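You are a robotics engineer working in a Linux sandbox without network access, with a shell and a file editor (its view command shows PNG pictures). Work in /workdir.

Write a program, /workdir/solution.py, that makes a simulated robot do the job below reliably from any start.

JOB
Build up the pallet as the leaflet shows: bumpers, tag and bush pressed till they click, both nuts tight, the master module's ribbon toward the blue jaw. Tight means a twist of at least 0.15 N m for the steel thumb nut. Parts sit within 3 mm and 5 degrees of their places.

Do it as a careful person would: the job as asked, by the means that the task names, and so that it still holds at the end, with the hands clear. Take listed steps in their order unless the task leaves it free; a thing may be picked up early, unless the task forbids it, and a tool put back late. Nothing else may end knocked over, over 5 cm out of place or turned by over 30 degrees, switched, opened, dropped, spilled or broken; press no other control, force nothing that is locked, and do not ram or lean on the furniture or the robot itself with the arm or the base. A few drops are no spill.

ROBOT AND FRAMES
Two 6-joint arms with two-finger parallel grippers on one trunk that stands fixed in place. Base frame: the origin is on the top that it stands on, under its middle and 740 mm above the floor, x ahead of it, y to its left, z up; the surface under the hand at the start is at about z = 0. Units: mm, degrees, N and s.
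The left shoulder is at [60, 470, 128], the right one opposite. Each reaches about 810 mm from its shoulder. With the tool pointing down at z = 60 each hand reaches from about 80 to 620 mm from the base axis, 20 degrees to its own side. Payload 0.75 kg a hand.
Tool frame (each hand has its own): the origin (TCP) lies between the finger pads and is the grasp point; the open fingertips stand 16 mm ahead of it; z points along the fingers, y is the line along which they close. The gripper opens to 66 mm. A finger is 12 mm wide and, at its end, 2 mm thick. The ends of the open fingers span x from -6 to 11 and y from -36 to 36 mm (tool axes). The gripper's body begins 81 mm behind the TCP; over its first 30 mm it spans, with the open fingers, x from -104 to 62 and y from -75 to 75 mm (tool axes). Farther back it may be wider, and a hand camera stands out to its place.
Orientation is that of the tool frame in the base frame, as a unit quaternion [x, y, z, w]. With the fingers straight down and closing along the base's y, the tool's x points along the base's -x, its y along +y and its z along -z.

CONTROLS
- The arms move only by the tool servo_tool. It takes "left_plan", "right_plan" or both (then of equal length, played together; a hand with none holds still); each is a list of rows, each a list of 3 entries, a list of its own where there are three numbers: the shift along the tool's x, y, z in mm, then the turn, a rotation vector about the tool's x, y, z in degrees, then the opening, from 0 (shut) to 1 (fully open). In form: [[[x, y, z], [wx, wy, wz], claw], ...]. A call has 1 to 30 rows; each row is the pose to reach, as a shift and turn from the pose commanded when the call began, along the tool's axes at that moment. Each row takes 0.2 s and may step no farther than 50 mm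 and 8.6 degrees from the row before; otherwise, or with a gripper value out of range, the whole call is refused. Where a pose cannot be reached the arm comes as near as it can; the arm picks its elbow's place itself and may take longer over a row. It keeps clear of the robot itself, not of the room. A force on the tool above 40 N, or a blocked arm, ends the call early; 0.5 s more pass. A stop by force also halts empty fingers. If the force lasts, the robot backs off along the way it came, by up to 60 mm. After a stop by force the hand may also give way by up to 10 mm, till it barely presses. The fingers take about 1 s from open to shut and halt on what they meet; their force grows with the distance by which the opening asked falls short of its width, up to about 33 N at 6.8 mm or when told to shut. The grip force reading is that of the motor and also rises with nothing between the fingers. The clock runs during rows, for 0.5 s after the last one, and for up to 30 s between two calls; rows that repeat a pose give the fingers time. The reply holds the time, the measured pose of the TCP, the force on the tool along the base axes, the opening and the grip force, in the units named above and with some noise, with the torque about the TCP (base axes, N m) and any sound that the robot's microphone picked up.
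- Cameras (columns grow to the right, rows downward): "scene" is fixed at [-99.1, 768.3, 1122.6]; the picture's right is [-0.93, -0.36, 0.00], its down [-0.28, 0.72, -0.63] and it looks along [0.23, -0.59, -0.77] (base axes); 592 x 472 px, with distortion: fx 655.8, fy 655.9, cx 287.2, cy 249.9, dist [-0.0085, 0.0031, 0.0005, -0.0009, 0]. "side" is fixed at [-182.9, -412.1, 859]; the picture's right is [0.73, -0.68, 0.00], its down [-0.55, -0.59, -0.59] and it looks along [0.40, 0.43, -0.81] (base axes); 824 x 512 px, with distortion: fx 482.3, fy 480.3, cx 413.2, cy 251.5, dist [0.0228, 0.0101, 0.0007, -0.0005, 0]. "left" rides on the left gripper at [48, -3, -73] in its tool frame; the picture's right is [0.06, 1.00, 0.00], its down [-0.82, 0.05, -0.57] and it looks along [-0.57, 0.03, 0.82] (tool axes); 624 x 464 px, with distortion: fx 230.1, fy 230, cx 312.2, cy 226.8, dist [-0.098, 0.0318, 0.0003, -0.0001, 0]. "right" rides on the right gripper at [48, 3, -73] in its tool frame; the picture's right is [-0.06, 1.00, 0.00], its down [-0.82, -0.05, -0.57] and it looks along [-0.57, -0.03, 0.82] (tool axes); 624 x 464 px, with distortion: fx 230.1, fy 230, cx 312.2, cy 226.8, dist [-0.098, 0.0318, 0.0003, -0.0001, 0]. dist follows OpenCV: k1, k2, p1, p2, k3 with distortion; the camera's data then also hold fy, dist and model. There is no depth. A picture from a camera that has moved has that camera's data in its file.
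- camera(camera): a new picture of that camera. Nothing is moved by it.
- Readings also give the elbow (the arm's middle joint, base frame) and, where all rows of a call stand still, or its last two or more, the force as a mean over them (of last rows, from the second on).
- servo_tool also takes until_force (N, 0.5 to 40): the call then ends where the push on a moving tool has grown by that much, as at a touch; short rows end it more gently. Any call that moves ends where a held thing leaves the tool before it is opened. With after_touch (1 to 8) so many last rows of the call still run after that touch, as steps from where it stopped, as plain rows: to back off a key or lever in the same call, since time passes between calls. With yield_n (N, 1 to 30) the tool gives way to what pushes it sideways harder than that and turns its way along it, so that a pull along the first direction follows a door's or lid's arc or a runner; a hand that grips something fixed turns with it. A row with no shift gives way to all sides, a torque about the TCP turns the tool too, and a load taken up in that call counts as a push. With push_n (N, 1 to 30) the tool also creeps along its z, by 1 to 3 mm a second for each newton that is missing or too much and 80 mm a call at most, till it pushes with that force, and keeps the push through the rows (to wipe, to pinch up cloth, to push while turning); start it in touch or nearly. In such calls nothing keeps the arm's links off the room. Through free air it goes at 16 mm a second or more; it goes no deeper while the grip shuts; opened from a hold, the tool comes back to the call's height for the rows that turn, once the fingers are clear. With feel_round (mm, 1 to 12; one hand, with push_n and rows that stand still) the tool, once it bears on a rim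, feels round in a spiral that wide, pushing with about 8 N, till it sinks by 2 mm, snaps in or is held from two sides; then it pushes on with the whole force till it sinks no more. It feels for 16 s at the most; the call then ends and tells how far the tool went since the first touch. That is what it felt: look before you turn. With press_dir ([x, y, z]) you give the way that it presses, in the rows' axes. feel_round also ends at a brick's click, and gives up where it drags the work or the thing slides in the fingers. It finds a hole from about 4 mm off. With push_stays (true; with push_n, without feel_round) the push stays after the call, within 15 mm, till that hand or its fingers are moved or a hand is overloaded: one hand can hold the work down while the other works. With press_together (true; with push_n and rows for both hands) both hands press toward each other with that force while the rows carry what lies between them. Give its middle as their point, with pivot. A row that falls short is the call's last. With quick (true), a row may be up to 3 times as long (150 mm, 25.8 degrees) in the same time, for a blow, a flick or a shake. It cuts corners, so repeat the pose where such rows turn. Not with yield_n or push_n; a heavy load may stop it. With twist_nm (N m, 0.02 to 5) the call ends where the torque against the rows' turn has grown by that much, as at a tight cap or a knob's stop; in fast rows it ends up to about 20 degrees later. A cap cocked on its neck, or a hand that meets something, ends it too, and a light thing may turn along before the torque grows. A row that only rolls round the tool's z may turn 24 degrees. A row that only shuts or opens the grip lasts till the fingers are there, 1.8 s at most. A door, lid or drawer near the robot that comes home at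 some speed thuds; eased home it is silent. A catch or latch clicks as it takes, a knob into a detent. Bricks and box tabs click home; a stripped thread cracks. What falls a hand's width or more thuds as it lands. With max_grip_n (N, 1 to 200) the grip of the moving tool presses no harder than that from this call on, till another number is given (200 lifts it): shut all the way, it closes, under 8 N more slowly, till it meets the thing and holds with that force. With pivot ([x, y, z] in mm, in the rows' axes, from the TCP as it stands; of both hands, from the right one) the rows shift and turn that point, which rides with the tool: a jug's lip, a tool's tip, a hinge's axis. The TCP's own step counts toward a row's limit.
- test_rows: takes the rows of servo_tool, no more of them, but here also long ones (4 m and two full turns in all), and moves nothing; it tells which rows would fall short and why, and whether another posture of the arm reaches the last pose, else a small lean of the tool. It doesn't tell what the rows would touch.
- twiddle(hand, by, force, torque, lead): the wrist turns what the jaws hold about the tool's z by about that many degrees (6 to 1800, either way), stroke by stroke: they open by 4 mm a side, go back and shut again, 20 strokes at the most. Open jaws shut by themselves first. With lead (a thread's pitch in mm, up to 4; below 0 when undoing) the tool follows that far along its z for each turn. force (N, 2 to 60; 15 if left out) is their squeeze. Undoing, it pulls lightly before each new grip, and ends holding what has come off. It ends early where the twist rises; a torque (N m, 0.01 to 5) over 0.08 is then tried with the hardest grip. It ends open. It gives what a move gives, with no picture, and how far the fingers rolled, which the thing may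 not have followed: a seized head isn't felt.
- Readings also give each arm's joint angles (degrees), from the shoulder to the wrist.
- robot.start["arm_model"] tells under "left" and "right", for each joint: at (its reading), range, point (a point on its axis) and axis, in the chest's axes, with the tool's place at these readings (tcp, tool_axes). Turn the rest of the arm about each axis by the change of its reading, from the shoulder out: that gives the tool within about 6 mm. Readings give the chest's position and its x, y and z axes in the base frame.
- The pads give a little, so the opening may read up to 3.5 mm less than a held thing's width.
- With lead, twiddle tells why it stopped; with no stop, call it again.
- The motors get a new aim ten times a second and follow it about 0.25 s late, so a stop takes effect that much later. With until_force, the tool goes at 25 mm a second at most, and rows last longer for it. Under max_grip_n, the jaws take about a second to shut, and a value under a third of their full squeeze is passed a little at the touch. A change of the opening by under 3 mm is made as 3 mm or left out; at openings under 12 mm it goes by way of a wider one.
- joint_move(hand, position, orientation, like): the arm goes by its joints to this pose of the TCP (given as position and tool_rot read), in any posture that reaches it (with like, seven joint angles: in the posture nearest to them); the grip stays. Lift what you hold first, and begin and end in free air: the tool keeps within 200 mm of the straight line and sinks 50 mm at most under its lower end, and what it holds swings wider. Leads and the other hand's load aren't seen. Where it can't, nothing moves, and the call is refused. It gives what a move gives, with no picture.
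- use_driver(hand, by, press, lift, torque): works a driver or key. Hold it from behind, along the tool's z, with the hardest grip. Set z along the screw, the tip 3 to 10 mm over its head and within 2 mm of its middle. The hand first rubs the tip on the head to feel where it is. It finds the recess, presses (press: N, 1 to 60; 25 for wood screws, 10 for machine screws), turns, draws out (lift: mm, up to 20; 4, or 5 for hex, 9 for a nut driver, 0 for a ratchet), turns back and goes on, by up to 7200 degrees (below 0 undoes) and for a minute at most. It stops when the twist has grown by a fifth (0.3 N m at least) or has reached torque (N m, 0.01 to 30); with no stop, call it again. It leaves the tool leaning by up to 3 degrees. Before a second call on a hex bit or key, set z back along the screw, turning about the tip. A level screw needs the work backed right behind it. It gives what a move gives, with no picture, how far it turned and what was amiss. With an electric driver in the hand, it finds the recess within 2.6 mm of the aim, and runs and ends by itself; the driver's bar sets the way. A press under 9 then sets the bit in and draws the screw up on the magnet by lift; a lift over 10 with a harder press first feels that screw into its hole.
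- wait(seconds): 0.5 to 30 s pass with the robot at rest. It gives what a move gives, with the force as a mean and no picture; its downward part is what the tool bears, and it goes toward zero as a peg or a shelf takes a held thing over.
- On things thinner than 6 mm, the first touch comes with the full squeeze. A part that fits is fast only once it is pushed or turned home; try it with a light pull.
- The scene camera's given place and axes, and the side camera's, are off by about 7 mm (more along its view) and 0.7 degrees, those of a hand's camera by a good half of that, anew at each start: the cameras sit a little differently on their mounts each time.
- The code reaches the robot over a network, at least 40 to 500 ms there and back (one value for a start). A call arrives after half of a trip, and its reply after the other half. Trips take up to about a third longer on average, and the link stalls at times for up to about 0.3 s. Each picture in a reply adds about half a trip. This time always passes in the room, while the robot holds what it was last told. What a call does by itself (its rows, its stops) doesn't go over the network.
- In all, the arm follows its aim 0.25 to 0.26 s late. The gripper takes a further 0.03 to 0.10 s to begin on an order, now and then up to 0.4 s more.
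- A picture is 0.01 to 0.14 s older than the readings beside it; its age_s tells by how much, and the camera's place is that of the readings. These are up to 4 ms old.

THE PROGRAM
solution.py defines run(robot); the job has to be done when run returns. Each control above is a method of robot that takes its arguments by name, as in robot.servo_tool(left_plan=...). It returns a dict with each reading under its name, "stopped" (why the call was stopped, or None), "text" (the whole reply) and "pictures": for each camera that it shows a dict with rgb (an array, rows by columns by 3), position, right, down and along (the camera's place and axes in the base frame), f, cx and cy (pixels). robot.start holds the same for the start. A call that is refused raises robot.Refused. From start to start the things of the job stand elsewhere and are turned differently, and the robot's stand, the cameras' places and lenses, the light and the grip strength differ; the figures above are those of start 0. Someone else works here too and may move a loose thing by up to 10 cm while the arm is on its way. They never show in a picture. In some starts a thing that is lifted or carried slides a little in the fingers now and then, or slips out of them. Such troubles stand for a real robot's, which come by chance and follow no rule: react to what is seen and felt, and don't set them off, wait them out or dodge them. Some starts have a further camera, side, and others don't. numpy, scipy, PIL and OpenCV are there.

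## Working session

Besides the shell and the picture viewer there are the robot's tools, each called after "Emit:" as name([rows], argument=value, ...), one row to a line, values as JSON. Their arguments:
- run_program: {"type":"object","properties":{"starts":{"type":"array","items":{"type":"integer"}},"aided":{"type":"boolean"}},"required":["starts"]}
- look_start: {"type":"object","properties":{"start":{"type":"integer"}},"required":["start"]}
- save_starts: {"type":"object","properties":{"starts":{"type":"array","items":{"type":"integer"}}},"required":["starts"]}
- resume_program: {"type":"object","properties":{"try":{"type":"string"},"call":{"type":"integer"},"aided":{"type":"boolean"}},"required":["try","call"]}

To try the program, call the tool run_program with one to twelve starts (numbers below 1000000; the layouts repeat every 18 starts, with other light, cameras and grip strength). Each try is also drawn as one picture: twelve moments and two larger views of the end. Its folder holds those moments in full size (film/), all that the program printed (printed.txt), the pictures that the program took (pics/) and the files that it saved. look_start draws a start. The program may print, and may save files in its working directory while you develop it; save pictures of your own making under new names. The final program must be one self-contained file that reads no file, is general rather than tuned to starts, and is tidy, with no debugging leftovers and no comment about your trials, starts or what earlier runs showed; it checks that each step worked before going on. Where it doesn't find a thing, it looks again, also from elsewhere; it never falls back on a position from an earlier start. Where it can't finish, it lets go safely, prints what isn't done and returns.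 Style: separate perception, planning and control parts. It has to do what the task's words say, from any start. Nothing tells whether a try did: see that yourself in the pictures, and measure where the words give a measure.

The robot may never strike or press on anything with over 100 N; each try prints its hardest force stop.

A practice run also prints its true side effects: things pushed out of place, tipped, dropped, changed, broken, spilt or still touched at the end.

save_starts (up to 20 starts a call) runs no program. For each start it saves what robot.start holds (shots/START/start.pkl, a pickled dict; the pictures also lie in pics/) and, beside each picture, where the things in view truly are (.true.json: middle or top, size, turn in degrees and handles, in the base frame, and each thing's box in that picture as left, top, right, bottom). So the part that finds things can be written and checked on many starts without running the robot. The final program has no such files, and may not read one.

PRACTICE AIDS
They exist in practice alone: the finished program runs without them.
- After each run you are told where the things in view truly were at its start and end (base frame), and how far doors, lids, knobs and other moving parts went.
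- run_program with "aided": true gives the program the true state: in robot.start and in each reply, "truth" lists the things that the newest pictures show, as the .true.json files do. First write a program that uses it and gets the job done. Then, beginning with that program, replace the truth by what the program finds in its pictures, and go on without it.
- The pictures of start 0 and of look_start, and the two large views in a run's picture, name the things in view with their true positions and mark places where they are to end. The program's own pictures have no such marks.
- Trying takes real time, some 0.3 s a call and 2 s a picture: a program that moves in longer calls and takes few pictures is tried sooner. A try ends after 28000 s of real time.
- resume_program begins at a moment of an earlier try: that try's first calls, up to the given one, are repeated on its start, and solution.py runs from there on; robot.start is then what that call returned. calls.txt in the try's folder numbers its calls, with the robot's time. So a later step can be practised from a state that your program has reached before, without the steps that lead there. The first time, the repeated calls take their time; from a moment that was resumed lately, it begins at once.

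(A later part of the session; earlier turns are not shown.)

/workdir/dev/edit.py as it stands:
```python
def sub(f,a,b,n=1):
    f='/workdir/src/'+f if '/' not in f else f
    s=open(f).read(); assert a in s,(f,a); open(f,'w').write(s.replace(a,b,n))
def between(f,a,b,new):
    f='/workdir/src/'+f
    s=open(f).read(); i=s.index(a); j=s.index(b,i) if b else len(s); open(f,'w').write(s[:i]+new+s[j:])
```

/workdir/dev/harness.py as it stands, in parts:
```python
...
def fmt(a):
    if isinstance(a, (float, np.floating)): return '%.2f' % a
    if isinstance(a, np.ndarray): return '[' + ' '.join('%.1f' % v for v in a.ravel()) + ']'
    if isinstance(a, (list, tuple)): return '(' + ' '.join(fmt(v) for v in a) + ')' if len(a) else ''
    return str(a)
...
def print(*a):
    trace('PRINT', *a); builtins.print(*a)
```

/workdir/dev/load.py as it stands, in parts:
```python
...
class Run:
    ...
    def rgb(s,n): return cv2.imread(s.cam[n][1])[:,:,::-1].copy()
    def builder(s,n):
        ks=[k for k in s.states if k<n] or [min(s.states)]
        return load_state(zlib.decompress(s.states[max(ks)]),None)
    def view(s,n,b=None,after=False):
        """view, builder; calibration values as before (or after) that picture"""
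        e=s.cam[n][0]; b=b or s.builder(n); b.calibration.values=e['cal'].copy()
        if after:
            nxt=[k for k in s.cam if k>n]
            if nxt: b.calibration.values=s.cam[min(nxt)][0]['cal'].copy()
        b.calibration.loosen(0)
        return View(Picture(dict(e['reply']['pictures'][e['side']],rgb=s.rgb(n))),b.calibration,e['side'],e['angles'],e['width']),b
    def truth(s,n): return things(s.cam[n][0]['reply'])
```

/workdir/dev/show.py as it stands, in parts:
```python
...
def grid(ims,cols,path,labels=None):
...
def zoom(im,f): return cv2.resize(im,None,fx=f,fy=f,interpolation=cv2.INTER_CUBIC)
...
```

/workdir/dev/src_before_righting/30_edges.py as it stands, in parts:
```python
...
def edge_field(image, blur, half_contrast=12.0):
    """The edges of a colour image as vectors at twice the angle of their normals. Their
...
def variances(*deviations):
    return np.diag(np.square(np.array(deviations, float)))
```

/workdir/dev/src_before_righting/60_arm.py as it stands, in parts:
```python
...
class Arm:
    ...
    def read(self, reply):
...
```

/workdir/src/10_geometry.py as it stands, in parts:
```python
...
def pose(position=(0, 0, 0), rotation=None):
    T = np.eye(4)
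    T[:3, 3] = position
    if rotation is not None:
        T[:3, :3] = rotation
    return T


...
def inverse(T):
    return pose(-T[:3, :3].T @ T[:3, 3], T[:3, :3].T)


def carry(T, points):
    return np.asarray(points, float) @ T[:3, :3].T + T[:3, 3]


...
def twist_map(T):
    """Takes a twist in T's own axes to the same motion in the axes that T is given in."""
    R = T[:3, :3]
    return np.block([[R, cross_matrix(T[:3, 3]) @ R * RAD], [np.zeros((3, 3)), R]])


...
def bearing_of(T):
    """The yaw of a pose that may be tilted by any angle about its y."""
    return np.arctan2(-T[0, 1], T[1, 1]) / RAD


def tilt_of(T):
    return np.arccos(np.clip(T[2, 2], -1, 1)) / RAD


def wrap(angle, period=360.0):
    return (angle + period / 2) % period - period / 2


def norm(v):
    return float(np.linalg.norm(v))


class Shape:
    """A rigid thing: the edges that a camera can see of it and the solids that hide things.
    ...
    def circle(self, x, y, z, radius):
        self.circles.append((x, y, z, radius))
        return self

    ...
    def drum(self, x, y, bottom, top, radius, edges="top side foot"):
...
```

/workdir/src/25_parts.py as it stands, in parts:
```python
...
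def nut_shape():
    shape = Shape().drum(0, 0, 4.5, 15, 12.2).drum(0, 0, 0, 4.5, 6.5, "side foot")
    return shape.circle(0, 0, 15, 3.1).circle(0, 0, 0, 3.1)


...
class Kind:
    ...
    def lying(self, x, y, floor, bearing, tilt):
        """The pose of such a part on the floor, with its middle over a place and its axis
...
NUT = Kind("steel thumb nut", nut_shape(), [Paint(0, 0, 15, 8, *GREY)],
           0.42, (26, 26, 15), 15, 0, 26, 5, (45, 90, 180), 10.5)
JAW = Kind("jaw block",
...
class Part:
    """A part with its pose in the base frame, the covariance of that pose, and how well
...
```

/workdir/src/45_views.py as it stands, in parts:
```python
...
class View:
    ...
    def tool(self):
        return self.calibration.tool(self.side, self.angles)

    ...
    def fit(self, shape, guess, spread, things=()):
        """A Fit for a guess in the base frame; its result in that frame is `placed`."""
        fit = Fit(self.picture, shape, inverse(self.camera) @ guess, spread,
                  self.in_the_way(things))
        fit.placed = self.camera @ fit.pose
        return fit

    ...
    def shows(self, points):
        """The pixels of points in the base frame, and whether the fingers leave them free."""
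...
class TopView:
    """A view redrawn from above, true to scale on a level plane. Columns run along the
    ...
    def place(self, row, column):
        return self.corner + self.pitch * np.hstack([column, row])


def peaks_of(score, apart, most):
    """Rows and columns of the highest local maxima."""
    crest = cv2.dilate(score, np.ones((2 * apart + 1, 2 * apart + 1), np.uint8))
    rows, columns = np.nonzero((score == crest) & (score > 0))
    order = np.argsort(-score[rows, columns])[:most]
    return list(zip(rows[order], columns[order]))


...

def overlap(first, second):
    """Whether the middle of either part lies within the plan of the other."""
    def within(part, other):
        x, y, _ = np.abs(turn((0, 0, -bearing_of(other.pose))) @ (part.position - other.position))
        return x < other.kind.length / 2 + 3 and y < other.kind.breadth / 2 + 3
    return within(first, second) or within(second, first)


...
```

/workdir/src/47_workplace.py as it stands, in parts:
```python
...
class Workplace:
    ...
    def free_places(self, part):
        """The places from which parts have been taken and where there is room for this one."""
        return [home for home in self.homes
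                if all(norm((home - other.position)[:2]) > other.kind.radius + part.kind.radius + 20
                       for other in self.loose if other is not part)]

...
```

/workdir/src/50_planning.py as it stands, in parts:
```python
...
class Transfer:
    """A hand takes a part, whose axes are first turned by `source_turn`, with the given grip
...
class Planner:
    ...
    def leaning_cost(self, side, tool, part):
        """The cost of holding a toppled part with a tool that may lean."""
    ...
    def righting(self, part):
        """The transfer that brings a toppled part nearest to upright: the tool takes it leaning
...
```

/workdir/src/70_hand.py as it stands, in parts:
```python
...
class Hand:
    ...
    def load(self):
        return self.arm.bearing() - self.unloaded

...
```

Emit:
run_program(starts=[22,25,28,30], aided=true)

```text
start 22: the program ran to its end; ended at 189 s after 98 calls; force stops 0; side effects: none; picture: runs/029_start22/film.png
truly, at the start (base frame, mm): switch target middle [256.0, -320.0, 10.0], turned 8.0 degrees; spacer pillar middle [211.0, 241.0, 14.0], turned -102.0 degrees; spacer pillar middle [280.0, -483.0, 14.0], turned -82.0 degrees; nest plate middle [258.0, 159.0, 13.0], turned -102.0 degrees; nest insert middle [324.0, -325.0, 11.0], turned -82.0 degrees; jaw block middle [334.0, -394.0, 15.0], turned -82.0 degrees; master module middle [344.0, -460.0, 18.0], turned 98.0 degrees; lens sleeve middle [184.0, 114.0, 16.0], turned -102.0 degrees; corner bumper middle [148.0, 255.0, 11.0], turned -102.0 degrees; corner bumper middle [216.0, -492.0, 11.0], turned -82.0 degrees; corner bumper middle [135.0, 198.0, 11.0], turned -102.0 degrees; corner bumper middle [207.0, -435.0, 11.0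], turned -82.0 degrees; steel thumb nut middle [198.0, 183.0, 12.0], turned -102.0 degrees; steel thumb nut middle [271.0, -423.0, 12.0], turned -82.0 degrees; data tag middle [122.0, 138.0, 11.0], turned -102.0 degrees; sleeve bush middle [198.0, -374.0, 11.0], turned -82.0 degrees
truly, at the end (base frame, mm): switch target middle [256.0, -320.0, 10.0], turned 8.0 degrees; spacer pillar middle [211.0, 241.0, 14.0], turned -102.0 degrees; spacer pillar middle [280.0, -483.0, 14.0], turned -82.0 degrees; nest plate middle [258.0, 159.0, 13.0], turned -102.0 degrees; nest insert middle [324.0, -325.0, 11.0], turned -82.0 degrees; jaw block middle [334.0, -394.0, 15.0], turned -82.0 degrees; master module middle [344.0, -460.0, 18.0], turned 98.0 degrees; lens sleeve middle [184.0, 114.0, 16.0], turned -102.0 degrees; corner bumper middle [148.0, 255.0, 11.0], turned -102.0 degrees; corner bumper middle [216.0, -492.0, 11.0], turned -82.0 degrees; corner bumper middle [135.0, 198.0, 11.0], turned -102.0 degrees; corner bumper middle [207.0, -435.0, 11.0], turned -82.0 degrees; steel thumb nut middle [196.0, 185.0, 12.0], turned 89.0 degrees; steel thumb nut middle [271.0, -423.0, 12.0], turned -82.0 degrees; data tag middle [122.0, 138.0, 11.0], turned -102.0 degrees; sleeve bush middle [198.0, -374.0, 11.0], turned -82.0 degrees
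bearing left 255 -64.88 16.46 317.12
left want 90 255 [200.0, 178.0, 17.0] 90 165.0
left want 180 255 [196.0, 185.0, 12.0] 180 89.0
no righting
The pallet is built up.

start 25: the program ran to its end; ended at 205 s after 96 calls; force stops 0; side effects: none; picture: runs/029_start25/film.png
truly, at the start (base frame, mm): switch target middle [243.0, -143.0, 10.0], turned -3.0 degrees; spacer pillar middle [311.0, 384.0, 14.0], turned -90.0 degrees; spacer pillar middle [235.0, -308.0, 14.0], turned -93.0 degrees; nest plate middle [374.0, 314.0, 13.0], turned -90.0 degrees; nest insert middle [309.0, -161.0, 11.0], turned -93.0 degrees; jaw block middle [306.0, -231.0, 15.0], turned -93.0 degrees; master module middle [303.0, -298.0, 18.0], turned 87.0 degrees; lens sleeve middle [311.0, 254.0, 16.0], turned -90.0 degrees; corner bumper middle [246.0, 384.0, 11.0], turned -90.0 degrees; corner bumper middle [170.0, -304.0, 11.0], turned -93.0 degrees; corner bumper middle [246.0, 326.0, 11.0], turned -90.0 degrees; corner bumper middle [173.0, -246.0, 11.0], turned -93.0 degrees; steel thumb nut middle [311.0, 324.0, 12.0], turned -90.0 degrees; steel thumb nut middle [238.0, -248.0, 12.0], turned -93.0 degrees; data tag middle [246.0, 264.0, 11.0], turned -90.0 degrees; sleeve bush middle [176.0, -184.0, 11.0], turned -93.0 degrees
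truly, at the end (base frame, mm): switch target middle [243.0, -143.0, 10.0], turned -3.0 degrees; spacer pillar middle [311.0, 384.0, 14.0], turned -90.0 degrees; spacer pillar middle [235.0, -308.0, 14.0], turned -93.0 degrees; nest plate middle [374.0, 314.0, 13.0], turned -90.0 degrees; nest insert middle [309.0, -161.0, 11.0], turned -93.0 degrees; jaw block middle [306.0, -231.0, 15.0], turned -93.0 degrees; master module middle [303.0, -298.0, 18.0], turned 87.0 degrees; lens sleeve middle [311.0, 254.0, 16.0], turned -90.0 degrees; corner bumper middle [246.0, 384.0, 11.0], turned -90.0 degrees; corner bumper middle [170.0, -304.0, 11.0], turned -93.0 degrees; corner bumper middle [246.0, 326.0, 11.0], turned -90.0 degrees; corner bumper middle [173.0, -246.0, 11.0], turned -93.0 degrees; steel thumb nut middle [309.0, 326.0, 12.0], turned 120.0 degrees; steel thumb nut middle [238.0, -248.0, 12.0], turned -93.0 degrees; data tag middle [246.0, 264.0, 11.0], turned -90.0 degrees; sleeve bush middle [176.0, -184.0, 11.0], turned -93.0 degrees
bearing left 285 -30.37 13.13 283.07
left want 90 285 [311.0, 324.0, 17.0] 90 -165.0
left want 180 285 [309.0, 326.0, 12.0] 180 120.0
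no righting
The pallet is built up.

start 28: the program ran to its end; ended at 191 s after 95 calls; force stops 0; side effects: none; picture: runs/029_start28/film.png
truly, at the start (base frame, mm): switch target middle [271.0, -140.0, 10.0], turned -11.0 degrees; spacer pillar middle [278.0, 423.0, 14.0], turned -97.0 degrees; spacer pillar middle [238.0, -302.0, 14.0], turned -101.0 degrees; nest plate middle [332.0, 346.0, 13.0], turned -97.0 degrees; nest insert middle [333.0, -168.0, 11.0], turned -101.0 degrees; jaw block middle [320.0, -237.0, 15.0], turned -101.0 degrees; master module middle [306.0, -302.0, 18.0], turned 79.0 degrees; lens sleeve middle [262.0, 294.0, 16.0], turned -97.0 degrees; corner bumper middle [214.0, 431.0, 11.0], turned -97.0 degrees; corner bumper middle [174.0, -289.0, 11.0], turned -101.0 degrees; corner bumper middle [207.0, 373.0, 11.0], turned -97.0 degrees; corner bumper middle [186.0, -232.0, 11.0], turned -101.0 degrees; steel thumb nut middle [271.0, 363.0, 12.0], turned -97.0 degrees; steel thumb nut middle [250.0, -243.0, 12.0], turned -101.0 degrees; data tag middle [199.0, 312.0, 11.0], turned -97.0 degrees; sleeve bush middle [198.0, -171.0, 11.0], turned -101.0 degrees
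truly, at the end (base frame, mm): switch target middle [271.0, -140.0, 10.0], turned -11.0 degrees; spacer pillar middle [278.0, 423.0, 14.0], turned -97.0 degrees; spacer pillar middle [238.0, -302.0, 14.0], turned -101.0 degrees; nest plate middle [332.0, 346.0, 13.0], turned -97.0 degrees; nest insert middle [333.0, -168.0, 11.0], turned -101.0 degrees; jaw block middle [320.0, -237.0, 15.0], turned -101.0 degrees; master module middle [306.0, -302.0, 18.0], turned 79.0 degrees; lens sleeve middle [262.0, 294.0, 16.0], turned -97.0 degrees; corner bumper middle [214.0, 431.0, 11.0], turned -97.0 degrees; corner bumper middle [174.0, -289.0, 11.0], turned -101.0 degrees; corner bumper middle [207.0, 373.0, 11.0], turned -97.0 degrees; corner bumper middle [186.0, -232.0, 11.0], turned -101.0 degrees; steel thumb nut middle [269.0, 363.0, 12.0], turned 94.0 degrees; steel thumb nut middle [250.0, -243.0, 12.0], turned -101.0 degrees; data tag middle [199.0, 312.0, 11.0], turned -97.0 degrees; sleeve bush middle [198.0, -171.0, 11.0], turned -101.0 degrees
bearing left 270 -26.30 16.71 235.24
left want 90 270 [268.0, 359.0, 17.0] 90 -180.0
left want 180 270 [269.0, 363.0, 12.0] 180 94.0
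no righting
The pallet is built up.

start 30: the program ran to its end; ended at 199 s after 95 calls; force stops 0; side effects: none; picture: runs/029_start30/film.png
truly, at the start (base frame, mm): switch target middle [312.0, -215.0, 10.0], turned -28.0 degrees; spacer pillar middle [243.0, 369.0, 14.0], turned -85.0 degrees; spacer pillar middle [235.0, -361.0, 14.0], turned -118.0 degrees; nest plate middle [312.0, 305.0, 13.0], turned -85.0 degrees; nest insert middle [364.0, -259.0, 11.0], turned -118.0 degrees; jaw block middle [332.0, -321.0, 15.0], turned -118.0 degrees; master module middle [301.0, -381.0, 18.0], turned 62.0 degrees; lens sleeve middle [254.0, 240.0, 16.0], turned -85.0 degrees; corner bumper middle [179.0, 364.0, 11.0], turned -85.0 degrees; corner bumper middle [178.0, -331.0, 11.0], turned -118.0 degrees; corner bumper middle [183.0, 306.0, 11.0], turned -85.0 degrees; corner bumper middle [205.0, -280.0, 11.0], turned -118.0 degrees; steel thumb nut middle [248.0, 309.0, 12.0], turned -85.0 degrees; steel thumb nut middle [263.0, -308.0, 12.0], turned -118.0 degrees; data tag middle [189.0, 244.0, 11.0], turned -85.0 degrees; sleeve bush middle [233.0, -225.0, 11.0], turned -118.0 degrees
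truly, at the end (base frame, mm): switch target middle [312.0, -215.0, 10.0], turned -28.0 degrees; spacer pillar middle [243.0, 369.0, 14.0], turned -85.0 degrees; spacer pillar middle [235.0, -361.0, 14.0], turned -118.0 degrees; nest plate middle [312.0, 305.0, 13.0], turned -85.0 degrees; nest insert middle [364.0, -259.0, 11.0], turned -118.0 degrees; jaw block middle [332.0, -321.0, 15.0], turned -118.0 degrees; master module middle [301.0, -381.0, 18.0], turned 62.0 degrees; lens sleeve middle [254.0, 240.0, 16.0], turned -85.0 degrees; corner bumper middle [179.0, 364.0, 11.0], turned -85.0 degrees; corner bumper middle [178.0, -331.0, 11.0], turned -118.0 degrees; corner bumper middle [183.0, 306.0, 11.0], turned -85.0 degrees; corner bumper middle [205.0, -280.0, 11.0], turned -118.0 degrees; steel thumb nut middle [246.0, 312.0, 12.0], turned 59.0 degrees; steel thumb nut middle [263.0, -308.0, 12.0], turned -118.0 degrees; data tag middle [189.0, 244.0, 11.0], turned -85.0 degrees; sleeve bush middle [233.0, -225.0, 11.0], turned -118.0 degrees
bearing left 255 -41.15 16.64 244.39
left want 90 255 [248.0, 305.0, 17.0] 90 -15.0
left want 180 255 [246.0, 312.0, 12.0] 180 59.0
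no righting
The pallet is built up.
```

```bash
cd /workdir; cat > /tmp/a.py <<'E'
exec(open('/workdir/dev/load.py').read())
R=Run('026_start18'); b=R.builder(376); w=b.workplace; w.homes=[p.position for p in R.builder(10).workplace.loose]
nut=[p for p in w.loose if p.kind is NUT][0]; print(nut.position)
nut.pose=NUT.lying(*nut.position,0,180); print(nut.position,nut.top)
for grip,lean,back in Planner.LEANS:
    t=Transfer(0,'right',nut,grip,90,lean=lean); tool=t.grasp; c=carry(tool,Planner.BODY[[0,6,-1,-7]])
    print(grip,lean,tool[:3,3],c[:,2],b.planner.leaning_cost('right',tool,nut))
t=time.time(); r=b.planner.righting(nut); print(r and (r.side,r.grip,r.lean,r.cost,tilt_of(r.spot)),time.time()-t, len(w.free_places(nut)))
E
python3 /tmp/a.py
cat > /tmp/b.py <<'E'
exec(open('/workdir/dev/load.py').read())
ims=[];lab=[]
for s in (22,25,28,30):
    R=Run(f'029_start{s}')
    for n,l in R.lines:
        if 'EXPECT' in l:
            for k in [k for k in R.cam if k>n][:3]:
                t=min([t for t in R.truth(k) if t['name']==NUT.name and t['tilt']>10],key=lambda t:0); 
                x0,y0,x1,y1=t['box'] if 'box' in t else t['boxes'][R.cam[k][0]['side']]
                cx,cy=int((x0+x1)/2),int((y0+y1)/2); im=np.pad(R.rgb(k),((40,40),(40,40),(0,0)))[cy+8:cy+72,cx+8:cx+72]
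                ims.append(zoom(im.copy(),4)); lab.append(f'{s}:{k} {t["tilt"]}')
grid(ims,6,'/tmp/a.png',lab)
E
python3 /tmp/b.py
```

```text
[ 227.78 -288.9     0.23]
[ 227.78 -288.9     0.23] 20.72909165419528
0 0 [ 227.78 -292.3    20.23] [101.23 101.23 101.23 101.23] 2.543495431010064
0 32 [ 227.78 -299.99   16.07] [ 29.65  29.65 124.51 124.51] 1030.8184554070094
180 0 [ 227.78 -285.5    20.23] [101.23 101.23 101.23 101.23] 2.594803786510196
180 43 [ 227.78 -296.98   18.38] [148.55 148.55  26.47  26.47] 1037.0783506402433
('right', 0, 32, np.float64(105.63606274436329), np.float64(105.0)) 1.6780307292938232 11Traceback (most recent call last):
  File "/tmp/b.py", line 9, in <module>
    x0,y0,x1,y1=t['box'] if 'box' in t else t['boxes'][R.cam[k][0]['side']]
                                            ~^^^^^^^^^
KeyError: 'boxes'
```

```bash
cd /workdir; cat > /tmp/b.py <<'E'
exec(open('/workdir/dev/load.py').read())
ims=[];lab=[]
for s in (22,25,28,30):
    R=Run(f'029_start{s}')
    for n,l in R.lines:
        if 'EXPECT' in l:
            for k in [k for k in R.cam if k>n][:3]:
                t=min([t for t in R.truth(k) if t['name']==NUT.name and t['tilt']>10],key=lambda t:0)
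                if not ims: print(t)
                key=[a for a in t if 'box' in a][0]; bx=t[key]; bx=bx[R.cam[k][0]['side']] if isinstance(bx,dict) else bx
                x0,y0,x1,y1=bx
                cx,cy=int((x0+x1)/2),int((y0+y1)/2); im=np.pad(R.rgb(k),((40,40),(40,40),(0,0)))[cy+8:cy+72,cx+8:cx+72]
                ims.append(zoom(im.copy(),4)); lab.append(f'{s}:{k} {t["tilt"]}')
grid(ims,6,'/tmp/a.png',lab)
E
python3 /tmp/b.py
```

```text
{'name': 'steel thumb nut', 'centre': [200.0, 178.0, 17.0], 'size': [26.0, 26.0, 15.0], 'yaw': 165.0, 'tilt': 90, 'foot_top_z': [1.0, 34.0]}Traceback (most recent call last):
  File "/tmp/b.py", line 10, in <module>
    key=[a for a in t if 'box' in a][0]; bx=t[key]; bx=bx[R.cam[k][0]['side']] if isinstance(bx,dict) else bx
        ~~~~~~~~~~~~~~~~~~~~~~~~~~~~^^^
IndexError: list index out of range
```

View /tmp/a.png

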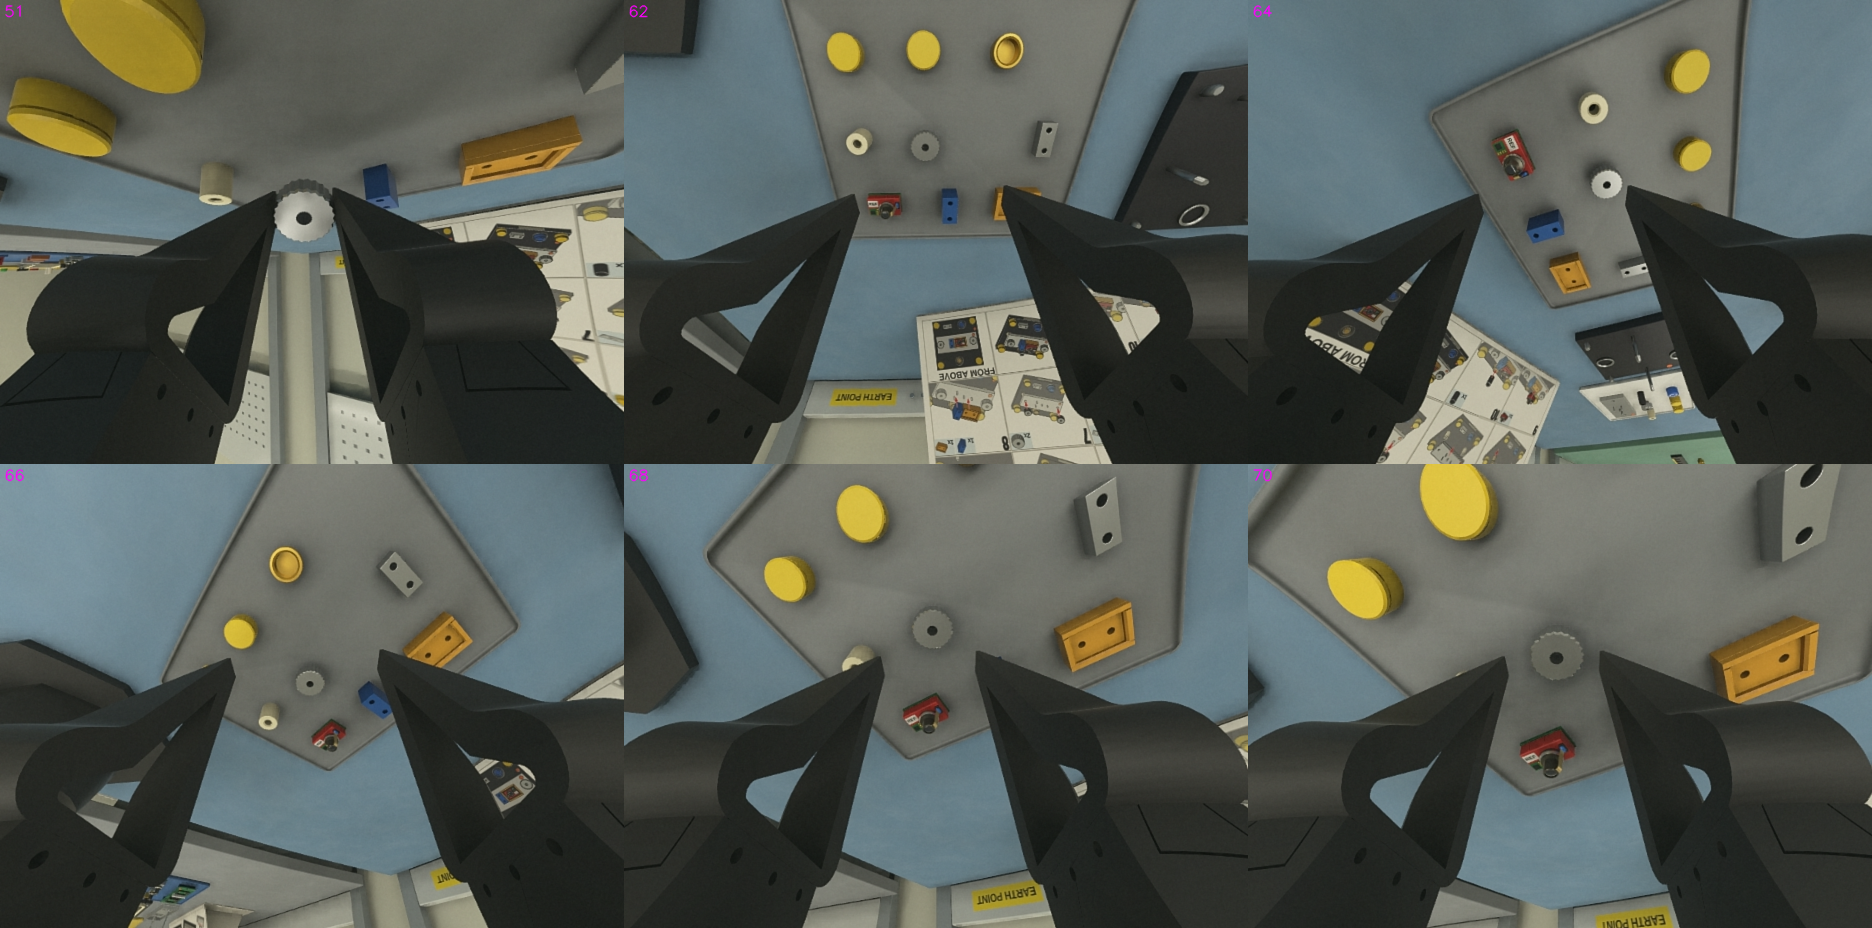

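```bash
cd /workdir; python3 - <<'E'
exec(open('dev/edit.py').read())
sub('/workdir/dev/load.py','''        ks=[k for k in s.states if k<n] or [min(s.states)]
''','''        if not s.states:
            b=Run('026_start18').builder(0); b.workplace.loose=[]
            for i,e in enumerate(s.log):
                if e['call']=='camera' and i and s.log[i-1]['call']!='camera':
                    r=s.log[i-1]['reply']; sd=e['side']; d=e['reply']['pictures'][sd]
                    given=pose(d['position'],Rotation.from_matrix(np.array([d['right'],d['down'],d['along']],float).T).as_matrix())
                    b.calibration.mounts[sd]=inverse(pose(r[sd+'_position'],Rotation.from_quat(r[sd+'_tool_rot']).as_matrix()))@given
            return b
        ks=[k for k in s.states if k<n] or [min(s.states)]
''')
E
cat > /tmp/b.py <<'E'
exec(open('/workdir/dev/load.py').read())
ims=[];lab=[]
for s in (22,25,28,30):
    R=Run(f'029_start{s}'); b=R.builder(0)
    for n,l in R.lines:
        if 'EXPECT' in l:
            for k in [k for k in R.cam if k>n][:3]:
                t=min([t for t in R.truth(k) if t['name']==NUT.name and t['tilt']>10],key=lambda t:0)
                v,_=R.view(k,b); cx,cy=v.shows(np.array([t['centre']]))[0][0].astype(int)
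                im=np.pad(R.rgb(k),((40,40),(40,40),(0,0)))[cy+8:cy+72,cx+8:cx+72]
                ims.append(zoom(im.copy(),4)); lab.append(f'{s}:{k} {t["tilt"]}')
grid(ims,6,'/tmp/a.png',lab)
E
python3 /tmp/b.py
```

```text
(no output)
```

View /tmp/a.png

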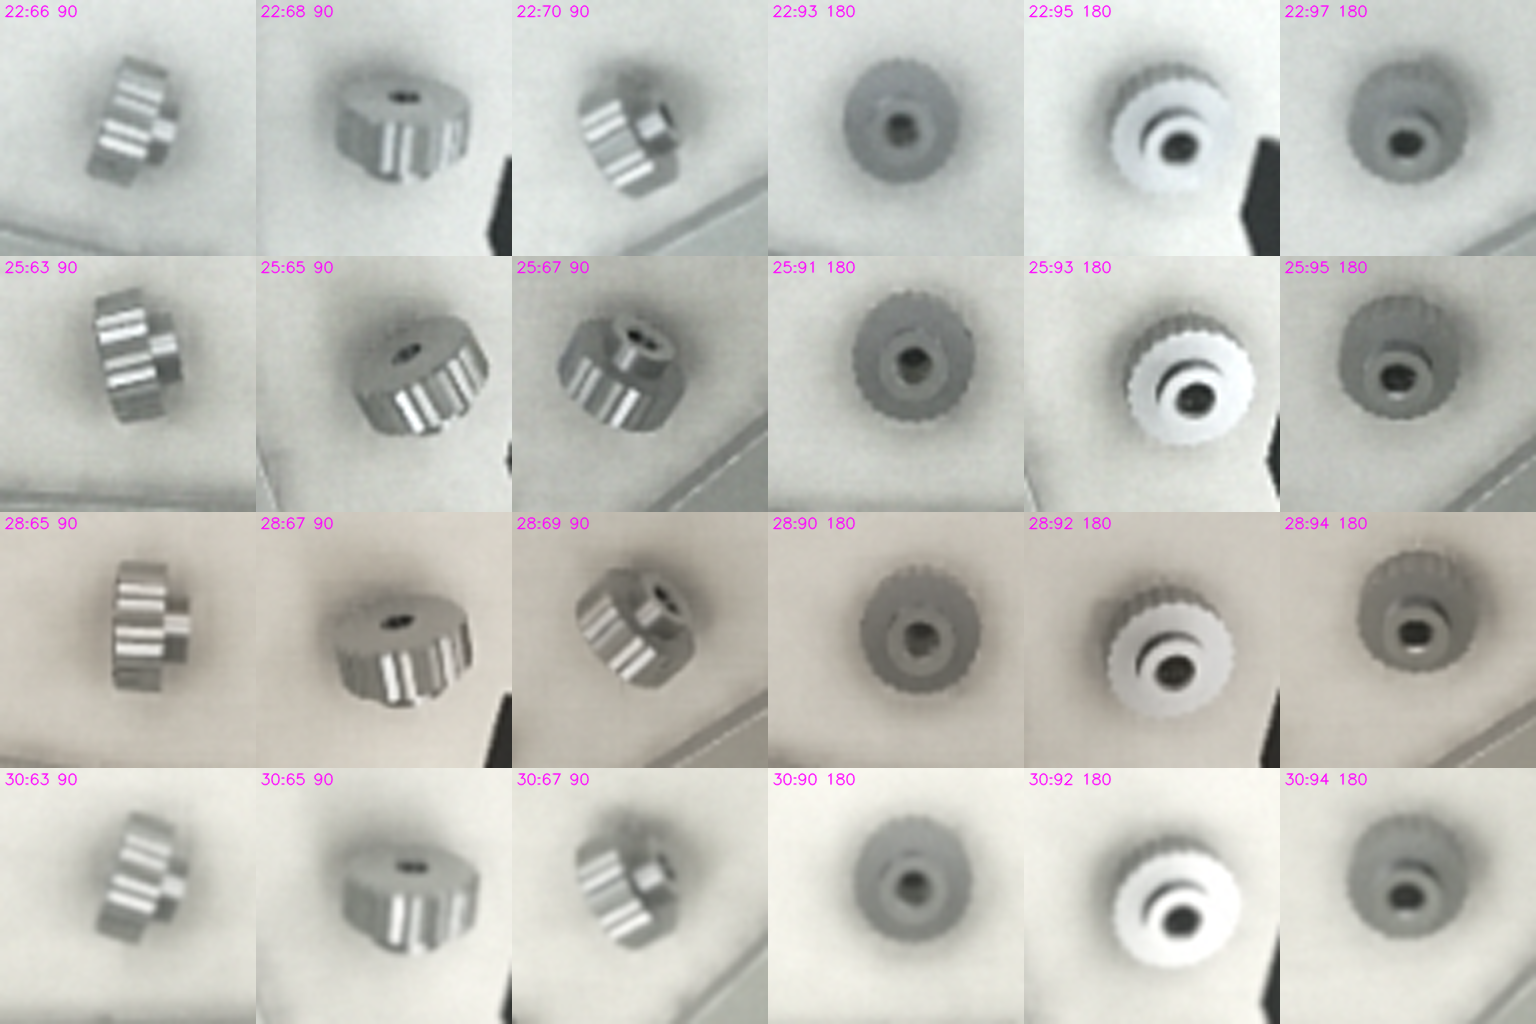

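```bash
cd /workdir; cat > dev/topple_data.py <<'E'
exec(open('/workdir/dev/load.py').read())
def cases(runs):
    for d in runs:
        R=Run(d); b=R.builder(0)
        for n,l in R.lines:
            if 'EXPECT' in l:
                ks=[k for k in R.cam if k>n][:3]; w=l.split(); 
                views=[R.view(k,copy.deepcopy(b))[0] for k in ks]
                eye=views[0].tool[:3,3]
                t=min([t for t in R.truth(ks[0]) if t['name']==NUT.name],key=lambda t:norm(np.array(t['centre'][:2])-eye[:2]))
                yield d,ks,views,t,float(w[3]),R
def resting(kind,placed,shift,spin):
    M=twist_map(inverse(placed)@pose(carry(placed,(0,0,kind.height/2))))
    return M@variances(shift,shift,shift,1,1,spin)@M.T
E
cat > /tmp/a.py <<'E'
exec(open('/workdir/dev/topple_data.py').read())
C=list(cases([f'029_start{s}' for s in (22,25,28,30)]))
for r,h,R0,hole in ((6.5,4.5,12.2,3.1),(7,5,12.2,3.1),(6.7,5,12.2,3.1),(7.3,5,12.2,3.1),(7,4.5,12.2,3.1),(7,5.5,12.2,3.1),(7,5,12.6,3.1),(7,5,12.4,3.3),(7,5,12.4,3.1)):
    sh=Shape().drum(0,0,h,15,R0).drum(0,0,0,h,r,"side foot").circle(0,0,15,hole).circle(0,0,0,hole)
    out={90:[],180:[]}
    for d,ks,views,t,bearing,R in C:
        for v in views:
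            g=NUT.lying(*t['centre'][:2],3,bearing,t['tilt']); f=v.fit(sh,g,resting(NUT,g,3,5)); out[t['tilt']].append(f.support)
    print(r,h,R0,hole,np.mean(out[90]).round(3),np.mean(out[180]).round(3),np.array(out[90]),np.array(out[180]))
E
python3 /tmp/a.py
```

```text
6.5 4.5 12.2 3.1 0.59 0.653 [0.57 0.57 0.62 0.64 0.6  0.58 0.66 0.55 0.63 0.55 0.55 0.57] [0.64 0.6  0.61 0.67 0.74 0.6  0.69 0.69 0.6  0.69 0.7  0.6 ]
7 5 12.2 3.1 0.619 0.629 [0.59 0.58 0.61 0.71 0.64 0.62 0.8  0.58 0.61 0.57 0.55 0.58] [0.62 0.57 0.58 0.65 0.71 0.59 0.68 0.66 0.6  0.66 0.66 0.57]
6.7 5 12.2 3.1 0.621 0.659 [0.59 0.6  0.62 0.69 0.64 0.62 0.77 0.6  0.61 0.56 0.56 0.57] [0.64 0.6  0.6  0.69 0.75 0.61 0.71 0.68 0.62 0.7  0.7  0.59]
7.3 5 12.2 3.1 0.609 0.586 [0.57 0.56 0.6  0.72 0.62 0.61 0.78 0.57 0.61 0.56 0.53 0.58] [0.59 0.52 0.54 0.6  0.67 0.54 0.62 0.62 0.54 0.65 0.62 0.53]
7 4.5 12.2 3.1 0.595 0.625 [0.58 0.58 0.6  0.64 0.61 0.62 0.69 0.55 0.62 0.54 0.54 0.58] [0.62 0.54 0.58 0.66 0.68 0.6  0.68 0.63 0.61 0.67 0.65 0.57]
7 5.5 12.2 3.1 0.597 0.624 [0.55 0.57 0.55 0.74 0.65 0.58 0.74 0.57 0.56 0.57 0.54 0.54] [0.61 0.58 0.57 0.64 0.72 0.58 0.66 0.67 0.57 0.66 0.67 0.57]
7 5 12.6 3.1 0.65 0.673 [0.6  0.65 0.64 0.69 0.67 0.67 0.77 0.63 0.66 0.58 0.61 0.61] [0.66 0.61 0.64 0.7  0.74 0.65 0.71 0.69 0.63 0.71 0.71 0.61]
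7 5 12.4 3.3 0.63 0.668 [0.59 0.61 0.63 0.71 0.65 0.65 0.76 0.59 0.64 0.56 0.57 0.6 ] [0.65 0.61 0.62 0.7  0.75 0.63 0.71 0.7  0.62 0.71 0.71 0.61]
7 5 12.4 3.1 0.634 0.656 [0.59 0.62 0.63 0.71 0.66 0.65 0.76 0.6  0.64 0.58 0.57 0.59] [0.65 0.59 0.62 0.69 0.73 0.62 0.7  0.67 0.62 0.69 0.69 0.6 ]
```

```bash
cd /workdir; python3 - <<'E'
exec(open('dev/edit.py').read())
sub('20_models.py','''Shape().drum(0, 0, 4.5, 15, 12.2).drum(0, 0, 0, 4.5, 6.5, "side foot")''','''Shape().drum(0, 0, 5, 15, 12.2).drum(0, 0, 0, 5, 6.6, "side foot")''')
sub('25_parts.py','(45, 90, 180), 10.5)','(40, 90, 180), 10)')
sub('45_views.py','''def overlap(first, second):''','''def busy_places(view, kind, floor):
    """Places where a patch of a part's size holds edges of all directions, the best first."""
    top = TopView(view, floor + kind.height / 2, 1.5)
    field = edge_field(top.image, 0.9, 7.0) * cv2.erode(top.valid.astype(np.uint8),
                                                        np.ones((7, 7), np.uint8))[:, :, None]
    blur = 0.7 * kind.radius / top.pitch
    score = (cv2.GaussianBlur(np.linalg.norm(field, axis=2), (0, 0), blur)
             - np.linalg.norm(cv2.GaussianBlur(field, (0, 0), blur), axis=2))
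    return [np.r_[top.place(row, column), floor]
            for row, column in peaks_of(score * (score > 0.04), int(blur), 30)]


def identify(views, kind, place, things):
    """The part, standing or toppled, that best explains what the views show at a place."""
    def fit(view, guess, slip, spin):
        upright = twist_map(inverse(guess) @ pose(carry(guess, (0, 0, kind.height / 2))))
        spin = spin if 30 < tilt_of(guess) < 150 else 0.1
        return view.fit(kind.shape, guess,
                        upright @ variances(slip, slip, 3, 1, 1, spin) @ upright.T, things)

    def share(fit):
        return fit.support * (fit.count > 20)

    parts = []
    for tilt in (0,) + kind.falls:
        first = sorted((fit(views[0], kind.lying(*place, bearing, tilt), 3.5, 10)
                        for bearing in range(0, 360, 30 if tilt % 180 else 360)), key=share)
        for lead in first[-3:]:
            fits = [lead] + [fit(view, lead.placed, 2.5, 4) for view in views[1:]]
            if share(lead):
                parts.append(Part(kind, lead.placed, lead.spread, np.mean(list(map(share, fits)))))
    return max(parts, key=lambda part: part.support, default=None)


def overlap(first, second):''')
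E
cat > /tmp/a.py <<'E'
exec(open('/workdir/dev/topple_data.py').read())
C=list(cases([f'029_start{s}' for s in (22,25,28,30)]))
for d,ks,views,t,bearing,R in C:
    c=np.array(t['centre'])
    for v in views:
        P=busy_places(v,NUT,3); ds=[norm(p[:2]-c[:2]) for p in P]; k=int(np.argmin(ds)); t0=time.time()
        p=identify([v],NUT,P[k],[]); print('  single',len(P),k,fmt(ds[k]),fmt(p.support),round(tilt_of(p.pose)),round(bearing_of(p.pose)%360),fmt(time.time()-t0))
    P=busy_places(views[0],NUT,3); p0=min(P,key=lambda p:norm(p[:2]-c[:2]))
    p=identify(views,NUT,p0,[]); print(d,t['tilt'],bearing,'->',fmt(p.support),round(tilt_of(p.pose)),round(bearing_of(p.pose)%360),fmt(p.position+(0,0,7.5)-c))
E
python3 /tmp/a.py
```

```text
Traceback (most recent call last):
  File "<stdin>", line 2, in <module>
  File "<string>", line 3, in sub
AssertionError: ('/workdir/src/20_models.py', 'Shape().drum(0, 0, 4.5, 15, 12.2).drum(0, 0, 0, 4.5, 6.5, "side foot")')
Traceback (most recent call last):
  File "/tmp/a.py", line 6, in <module>
    P=busy_places(v,NUT,3); ds=[norm(p[:2]-c[:2]) for p in P]; k=int(np.argmin(ds)); t0=time.time()
      ^^^^^^^^^^^
NameError: name 'busy_places' is not defined
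```

```bash
cd /workdir; grep -n "def nut_shape" -A3 src/*; python3 - <<'E'
exec(open('dev/edit.py').read())
sub('25_parts.py','''Shape().drum(0, 0, 4.5, 15, 12.2).drum(0, 0, 0, 4.5, 6.5, "side foot")''','''Shape().drum(0, 0, 5, 15, 12.2).drum(0, 0, 0, 5, 6.6, "side foot")''')
sub('25_parts.py','(45, 90, 180), 10.5)','(40, 90, 180), 10)')
sub('45_views.py','''def overlap(first, second):''','''def busy_places(view, kind, floor):
    """Places where a patch of a part's size holds edges of all directions, the best first."""
    top = TopView(view, floor + kind.height / 2, 1.5)
    field = edge_field(top.image, 0.9, 7.0) * cv2.erode(top.valid.astype(np.uint8),
                                                        np.ones((7, 7), np.uint8))[:, :, None]
    blur = 0.7 * kind.radius / top.pitch
    score = (cv2.GaussianBlur(np.linalg.norm(field, axis=2), (0, 0), blur)
             - np.linalg.norm(cv2.GaussianBlur(field, (0, 0), blur), axis=2))
    return [np.r_[top.place(row, column), floor]
            for row, column in peaks_of(score * (score > 0.04), int(blur), 30)]


def identify(views, kind, place, things):
    """The part, standing or toppled, that best explains what the views show at a place."""
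    def fit(view, guess, slip, spin):
        upright = twist_map(inverse(guess) @ pose(carry(guess, (0, 0, kind.height / 2))))
        spin = spin if 30 < tilt_of(guess) < 150 else 0.1
        return view.fit(kind.shape, guess,
                        upright @ variances(slip, slip, 3, 1, 1, spin) @ upright.T, things)

    def share(fit):
        return fit.support * (fit.count > 20)

    parts = []
    for tilt in (0,) + kind.falls:
        first = sorted((fit(views[0], kind.lying(*place, bearing, tilt), 3.5, 10)
                        for bearing in range(0, 360, 30 if tilt % 180 else 360)), key=share)
        for lead in first[-3:]:
            fits = [lead] + [fit(view, lead.placed, 2.5, 4) for view in views[1:]]
            if share(lead):
                parts.append(Part(kind, lead.placed, lead.spread, np.mean(list(map(share, fits)))))
    return max(parts, key=lambda part: part.support, default=None)


def overlap(first, second):''')
E
python3 /tmp/a.py
```

```text
src/25_parts.py:20:def nut_shape():
src/25_parts.py-21-    shape = Shape().drum(0, 0, 4.5, 15, 12.2).drum(0, 0, 0, 4.5, 6.5, "side foot")
src/25_parts.py-22-    return shape.circle(0, 0, 15, 3.1).circle(0, 0, 0, 3.1)
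src/25_parts.py-23-
  single 20 5 10.10 0.60 90 254 0.66
  single 15 3 13.13 0.63 89 254 0.76
  single 14 2 7.80 0.63 90 255 0.70
029_start22 90 255.0 -> 0.61 90 254 [-0.9 0.4 -0.2]
  single 19 1 4.61 0.72 1 360 0.75
  single 15 4 1.01 0.62 179 360 0.81
  single 15 1 5.49 0.61 1 360 0.83
029_start22 180 255.0 -> 0.65 1 360 [-3.1 0.2 0.8]
  single 15 3 9.09 0.72 90 285 0.76
  single 12 3 6.45 0.64 89 283 0.66
  single 12 2 11.04 0.62 90 285 0.66
029_start25 90 285.0 -> 0.65 90 285 [-5.9 1.5 -1.3]
  single 16 1 6.48 0.70 1 360 0.70
  single 14 3 4.61 0.79 1 360 0.67
  single 12 1 5.18 0.64 39 124 0.64
029_start25 180 285.0 -> 0.69 179 360 [-7.4 2.0 4.0]
  single 17 6 7.12 0.65 90 90 0.62
  single 17 3 7.10 0.60 89 268 0.65
  single 13 1 12.23 0.62 90 270 0.64
029_start28 90 270.0 -> 0.56 90 90 [-2.9 -0.9 -3.4]
  single 16 1 2.62 0.72 1 360 0.55
  single 19 2 1.21 0.74 1 360 0.58
  single 11 0 2.95 0.70 39 125 0.58
029_start28 180 270.0 -> 0.68 179 360 [-3.6 4.0 3.4]
  single 17 4 9.41 0.54 90 75 0.68
  single 15 2 12.10 0.58 89 255 0.75
  single 14 1 10.78 0.58 90 255 0.73
029_start30 90 255.0 -> 0.51 91 251 [5.3 0.6 -5.2]
  single 16 1 6.80 0.72 1 0 0.68
  single 14 3 2.95 0.73 1 360 0.73
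  single 14 1 7.76 0.69 38 126 0.74
029_start30 180 255.0 -> 0.69 1 0 [-4.8 2.3 -0.5]
```

```bash
cd /workdir; cat > /tmp/a.py <<'E'
exec(open('/workdir/dev/topple_data.py').read())
C=list(cases([f'029_start{s}' for s in (22,25,28,30)]))
# upright cases
U=[]
for d in ('028_start25',): U+=list(cases([d]))
for faint in (9,5,3.5):
  NUT.shape.contrast=faint; print('faint',faint)
  for d,ks,views,t,bearing,R in C+U:
    c=np.array(t['centre']); g=NUT.lying(*c[:2],3,bearing,t['tilt']); f=views[0].fit(NUT.shape,g,resting(NUT,g,3,5)); place=Part(NUT,f.placed,0,0).position; place[2]=3
    row=[]
    for tilt in (0,40,90,180):
        res=[]
        for b in range(0,360,30 if tilt%180 else 360):
            g=NUT.lying(*place,b,tilt); f=views[0].fit(NUT.shape,g,resting(NUT,g,2.5,10 if tilt%180 else .1))
            fs=[f]+[v.fit(NUT.shape,f.placed,resting(NUT,f.placed,2.5,4 if tilt%180 else .1)) for v in views[1:]]
            res.append((sum(x.count*(x.support-0.3) for x in fs),np.mean([x.support for x in fs]),b,[round(x.count*(x.support-0.3)) for x in fs]))
        res.sort(reverse=True); row.append('%d: %.0f %.2f %s'%(tilt,res[0][0],res[0][1],res[0][3] if tilt%180==0 else res[0][2]))
        if tilt==90: row.append('(opp %.0f)'%max(r[0] for r in res if abs(wrap(r[2]-res[0][2]))>100))
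    print(d[-2:],t['tilt'],bearing,' | '.join(row))
E
python3 /tmp/a.py
```

```text
faint 9
22 90 255.0 0: 15 0.38 [4, 7, 4] | 40: 18 0.39 330 | 90: 75 0.61 240 | (opp 43) | 180: 15 0.36 [5, 7, 3]
22 180 255.0 0: 64 0.65 [24, 19, 22] | 40: 35 0.49 120 | 90: 22 0.39 180 | (opp 16) | 180: 83 0.64 [26, 28, 29]
25 90 285.0 0: 15 0.38 [3, 4, 8] | 40: 33 0.46 30 | 90: 87 0.65 270 | (opp 57) | 180: 18 0.37 [4, 5, 9]
25 180 285.0 0: 74 0.69 [23, 31, 20] | 40: 47 0.54 120 | 90: 34 0.43 30 | (opp 17) | 180: 98 0.69 [30, 39, 29]
28 90 270.0 0: 11 0.35 [1, 4, 5] | 40: 25 0.42 240 | 90: 85 0.66 300 | (opp 65) | 180: 17 0.37 [1, 4, 12]
28 180 270.0 0: 72 0.68 [25, 28, 19] | 40: 46 0.55 120 | 90: 28 0.42 300 | (opp 27) | 180: 92 0.67 [31, 34, 28]
30 90 255.0 0: 4 0.32 [-1, 3, 2] | 40: 22 0.40 60 | 90: 65 0.57 270 | (opp 47) | 180: 14 0.36 [1, 7, 5]
30 180 255.0 0: 74 0.69 [24, 28, 21] | 40: 38 0.49 270 | 90: 28 0.42 300 | (opp 19) | 180: 94 0.68 [31, 36, 27]
25 0 150.0 0: 75 0.71 [26, 29, 20] | 40: 25 0.44 150 | 90: 22 0.39 270 | (opp 16) | 180: 39 0.46 [16, 15, 8]
faint 5
22 90 255.0 0: 27 0.44 [9, 10, 8] | 40: 30 0.45 90 | 90: 84 0.65 210 | (opp 61) | 180: 32 0.43 [10, 12, 9]
22 180 255.0 0: 72 0.69 [24, 22, 26] | 40: 46 0.53 120 | 90: 38 0.46 180 | (opp 33) | 180: 101 0.72 [31, 34, 36]
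25 90 285.0 0: 25 0.43 [6, 9, 10] | 40: 49 0.53 0 | 90: 96 0.69 300 | (opp 70) | 180: 30 0.42 [8, 9, 13]
25 180 285.0 0: 78 0.71 [24, 32, 23] | 40: 51 0.56 120 | 90: 44 0.47 30 | (opp 26) | 180: 107 0.73 [33, 40, 34]
28 90 270.0 0: 22 0.42 [5, 7, 9] | 40: 40 0.49 240 | 90: 94 0.70 300 | (opp 78) | 180: 26 0.41 [4, 7, 16]
28 180 270.0 0: 79 0.71 [25, 31, 22] | 40: 51 0.57 120 | 90: 40 0.46 300 | (opp 36) | 180: 104 0.72 [34, 38, 32]
30 90 255.0 0: 12 0.36 [3, 4, 5] | 40: 36 0.47 330 | 90: 76 0.61 240 | (opp 63) | 180: 22 0.39 [5, 9, 9]
30 180 255.0 0: 78 0.71 [24, 30, 24] | 40: 43 0.51 60 | 90: 38 0.46 300 | (opp 30) | 180: 107 0.73 [34, 38, 34]
25 0 150.0 0: 81 0.74 [27, 31, 23] | 40: 29 0.46 150 | 90: 30 0.43 270 | (opp 20) | 180: 45 0.49 [16, 18, 11]
faint 3.5
22 90 255.0 0: 30 0.46 [10, 11, 9] | 40: 37 0.49 120 | 90: 85 0.66 210 | (opp 61) | 180: 35 0.45 [10, 15, 10]
22 180 255.0 0: 76 0.70 [24, 24, 27] | 40: 50 0.55 120 | 90: 45 0.49 180 | (opp 40) | 180: 106 0.74 [32, 36, 38]
25 90 285.0 0: 27 0.44 [8, 9, 10] | 40: 51 0.53 0 | 90: 98 0.70 300 | (opp 76) | 180: 32 0.43 [10, 11, 12]
25 180 285.0 0: 80 0.72 [24, 32, 24] | 40: 54 0.56 60 | 90: 48 0.49 30 | (opp 36) | 180: 110 0.74 [34, 41, 35]
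28 90 270.0 0: 26 0.44 [6, 9, 11] | 40: 46 0.52 240 | 90: 98 0.71 300 | (opp 84) | 180: 29 0.42 [4, 7, 17]
28 180 270.0 0: 80 0.72 [25, 32, 24] | 40: 54 0.58 120 | 90: 42 0.47 300 | (opp 42) | 180: 107 0.73 [35, 38, 33]
30 90 255.0 0: 17 0.39 [4, 7, 7] | 40: 35 0.47 60 | 90: 79 0.62 240 | (opp 70) | 180: 27 0.41 [4, 14, 9]
30 180 255.0 0: 79 0.72 [24, 29, 26] | 40: 45 0.53 60 | 90: 39 0.46 300 | (opp 36) | 180: 111 0.75 [35, 39, 37]
25 0 150.0 0: 83 0.75 [28, 32, 24] | 40: 30 0.47 150 | 90: 33 0.44 270 | (opp 23) | 180: 48 0.50 [16, 20, 12]
```

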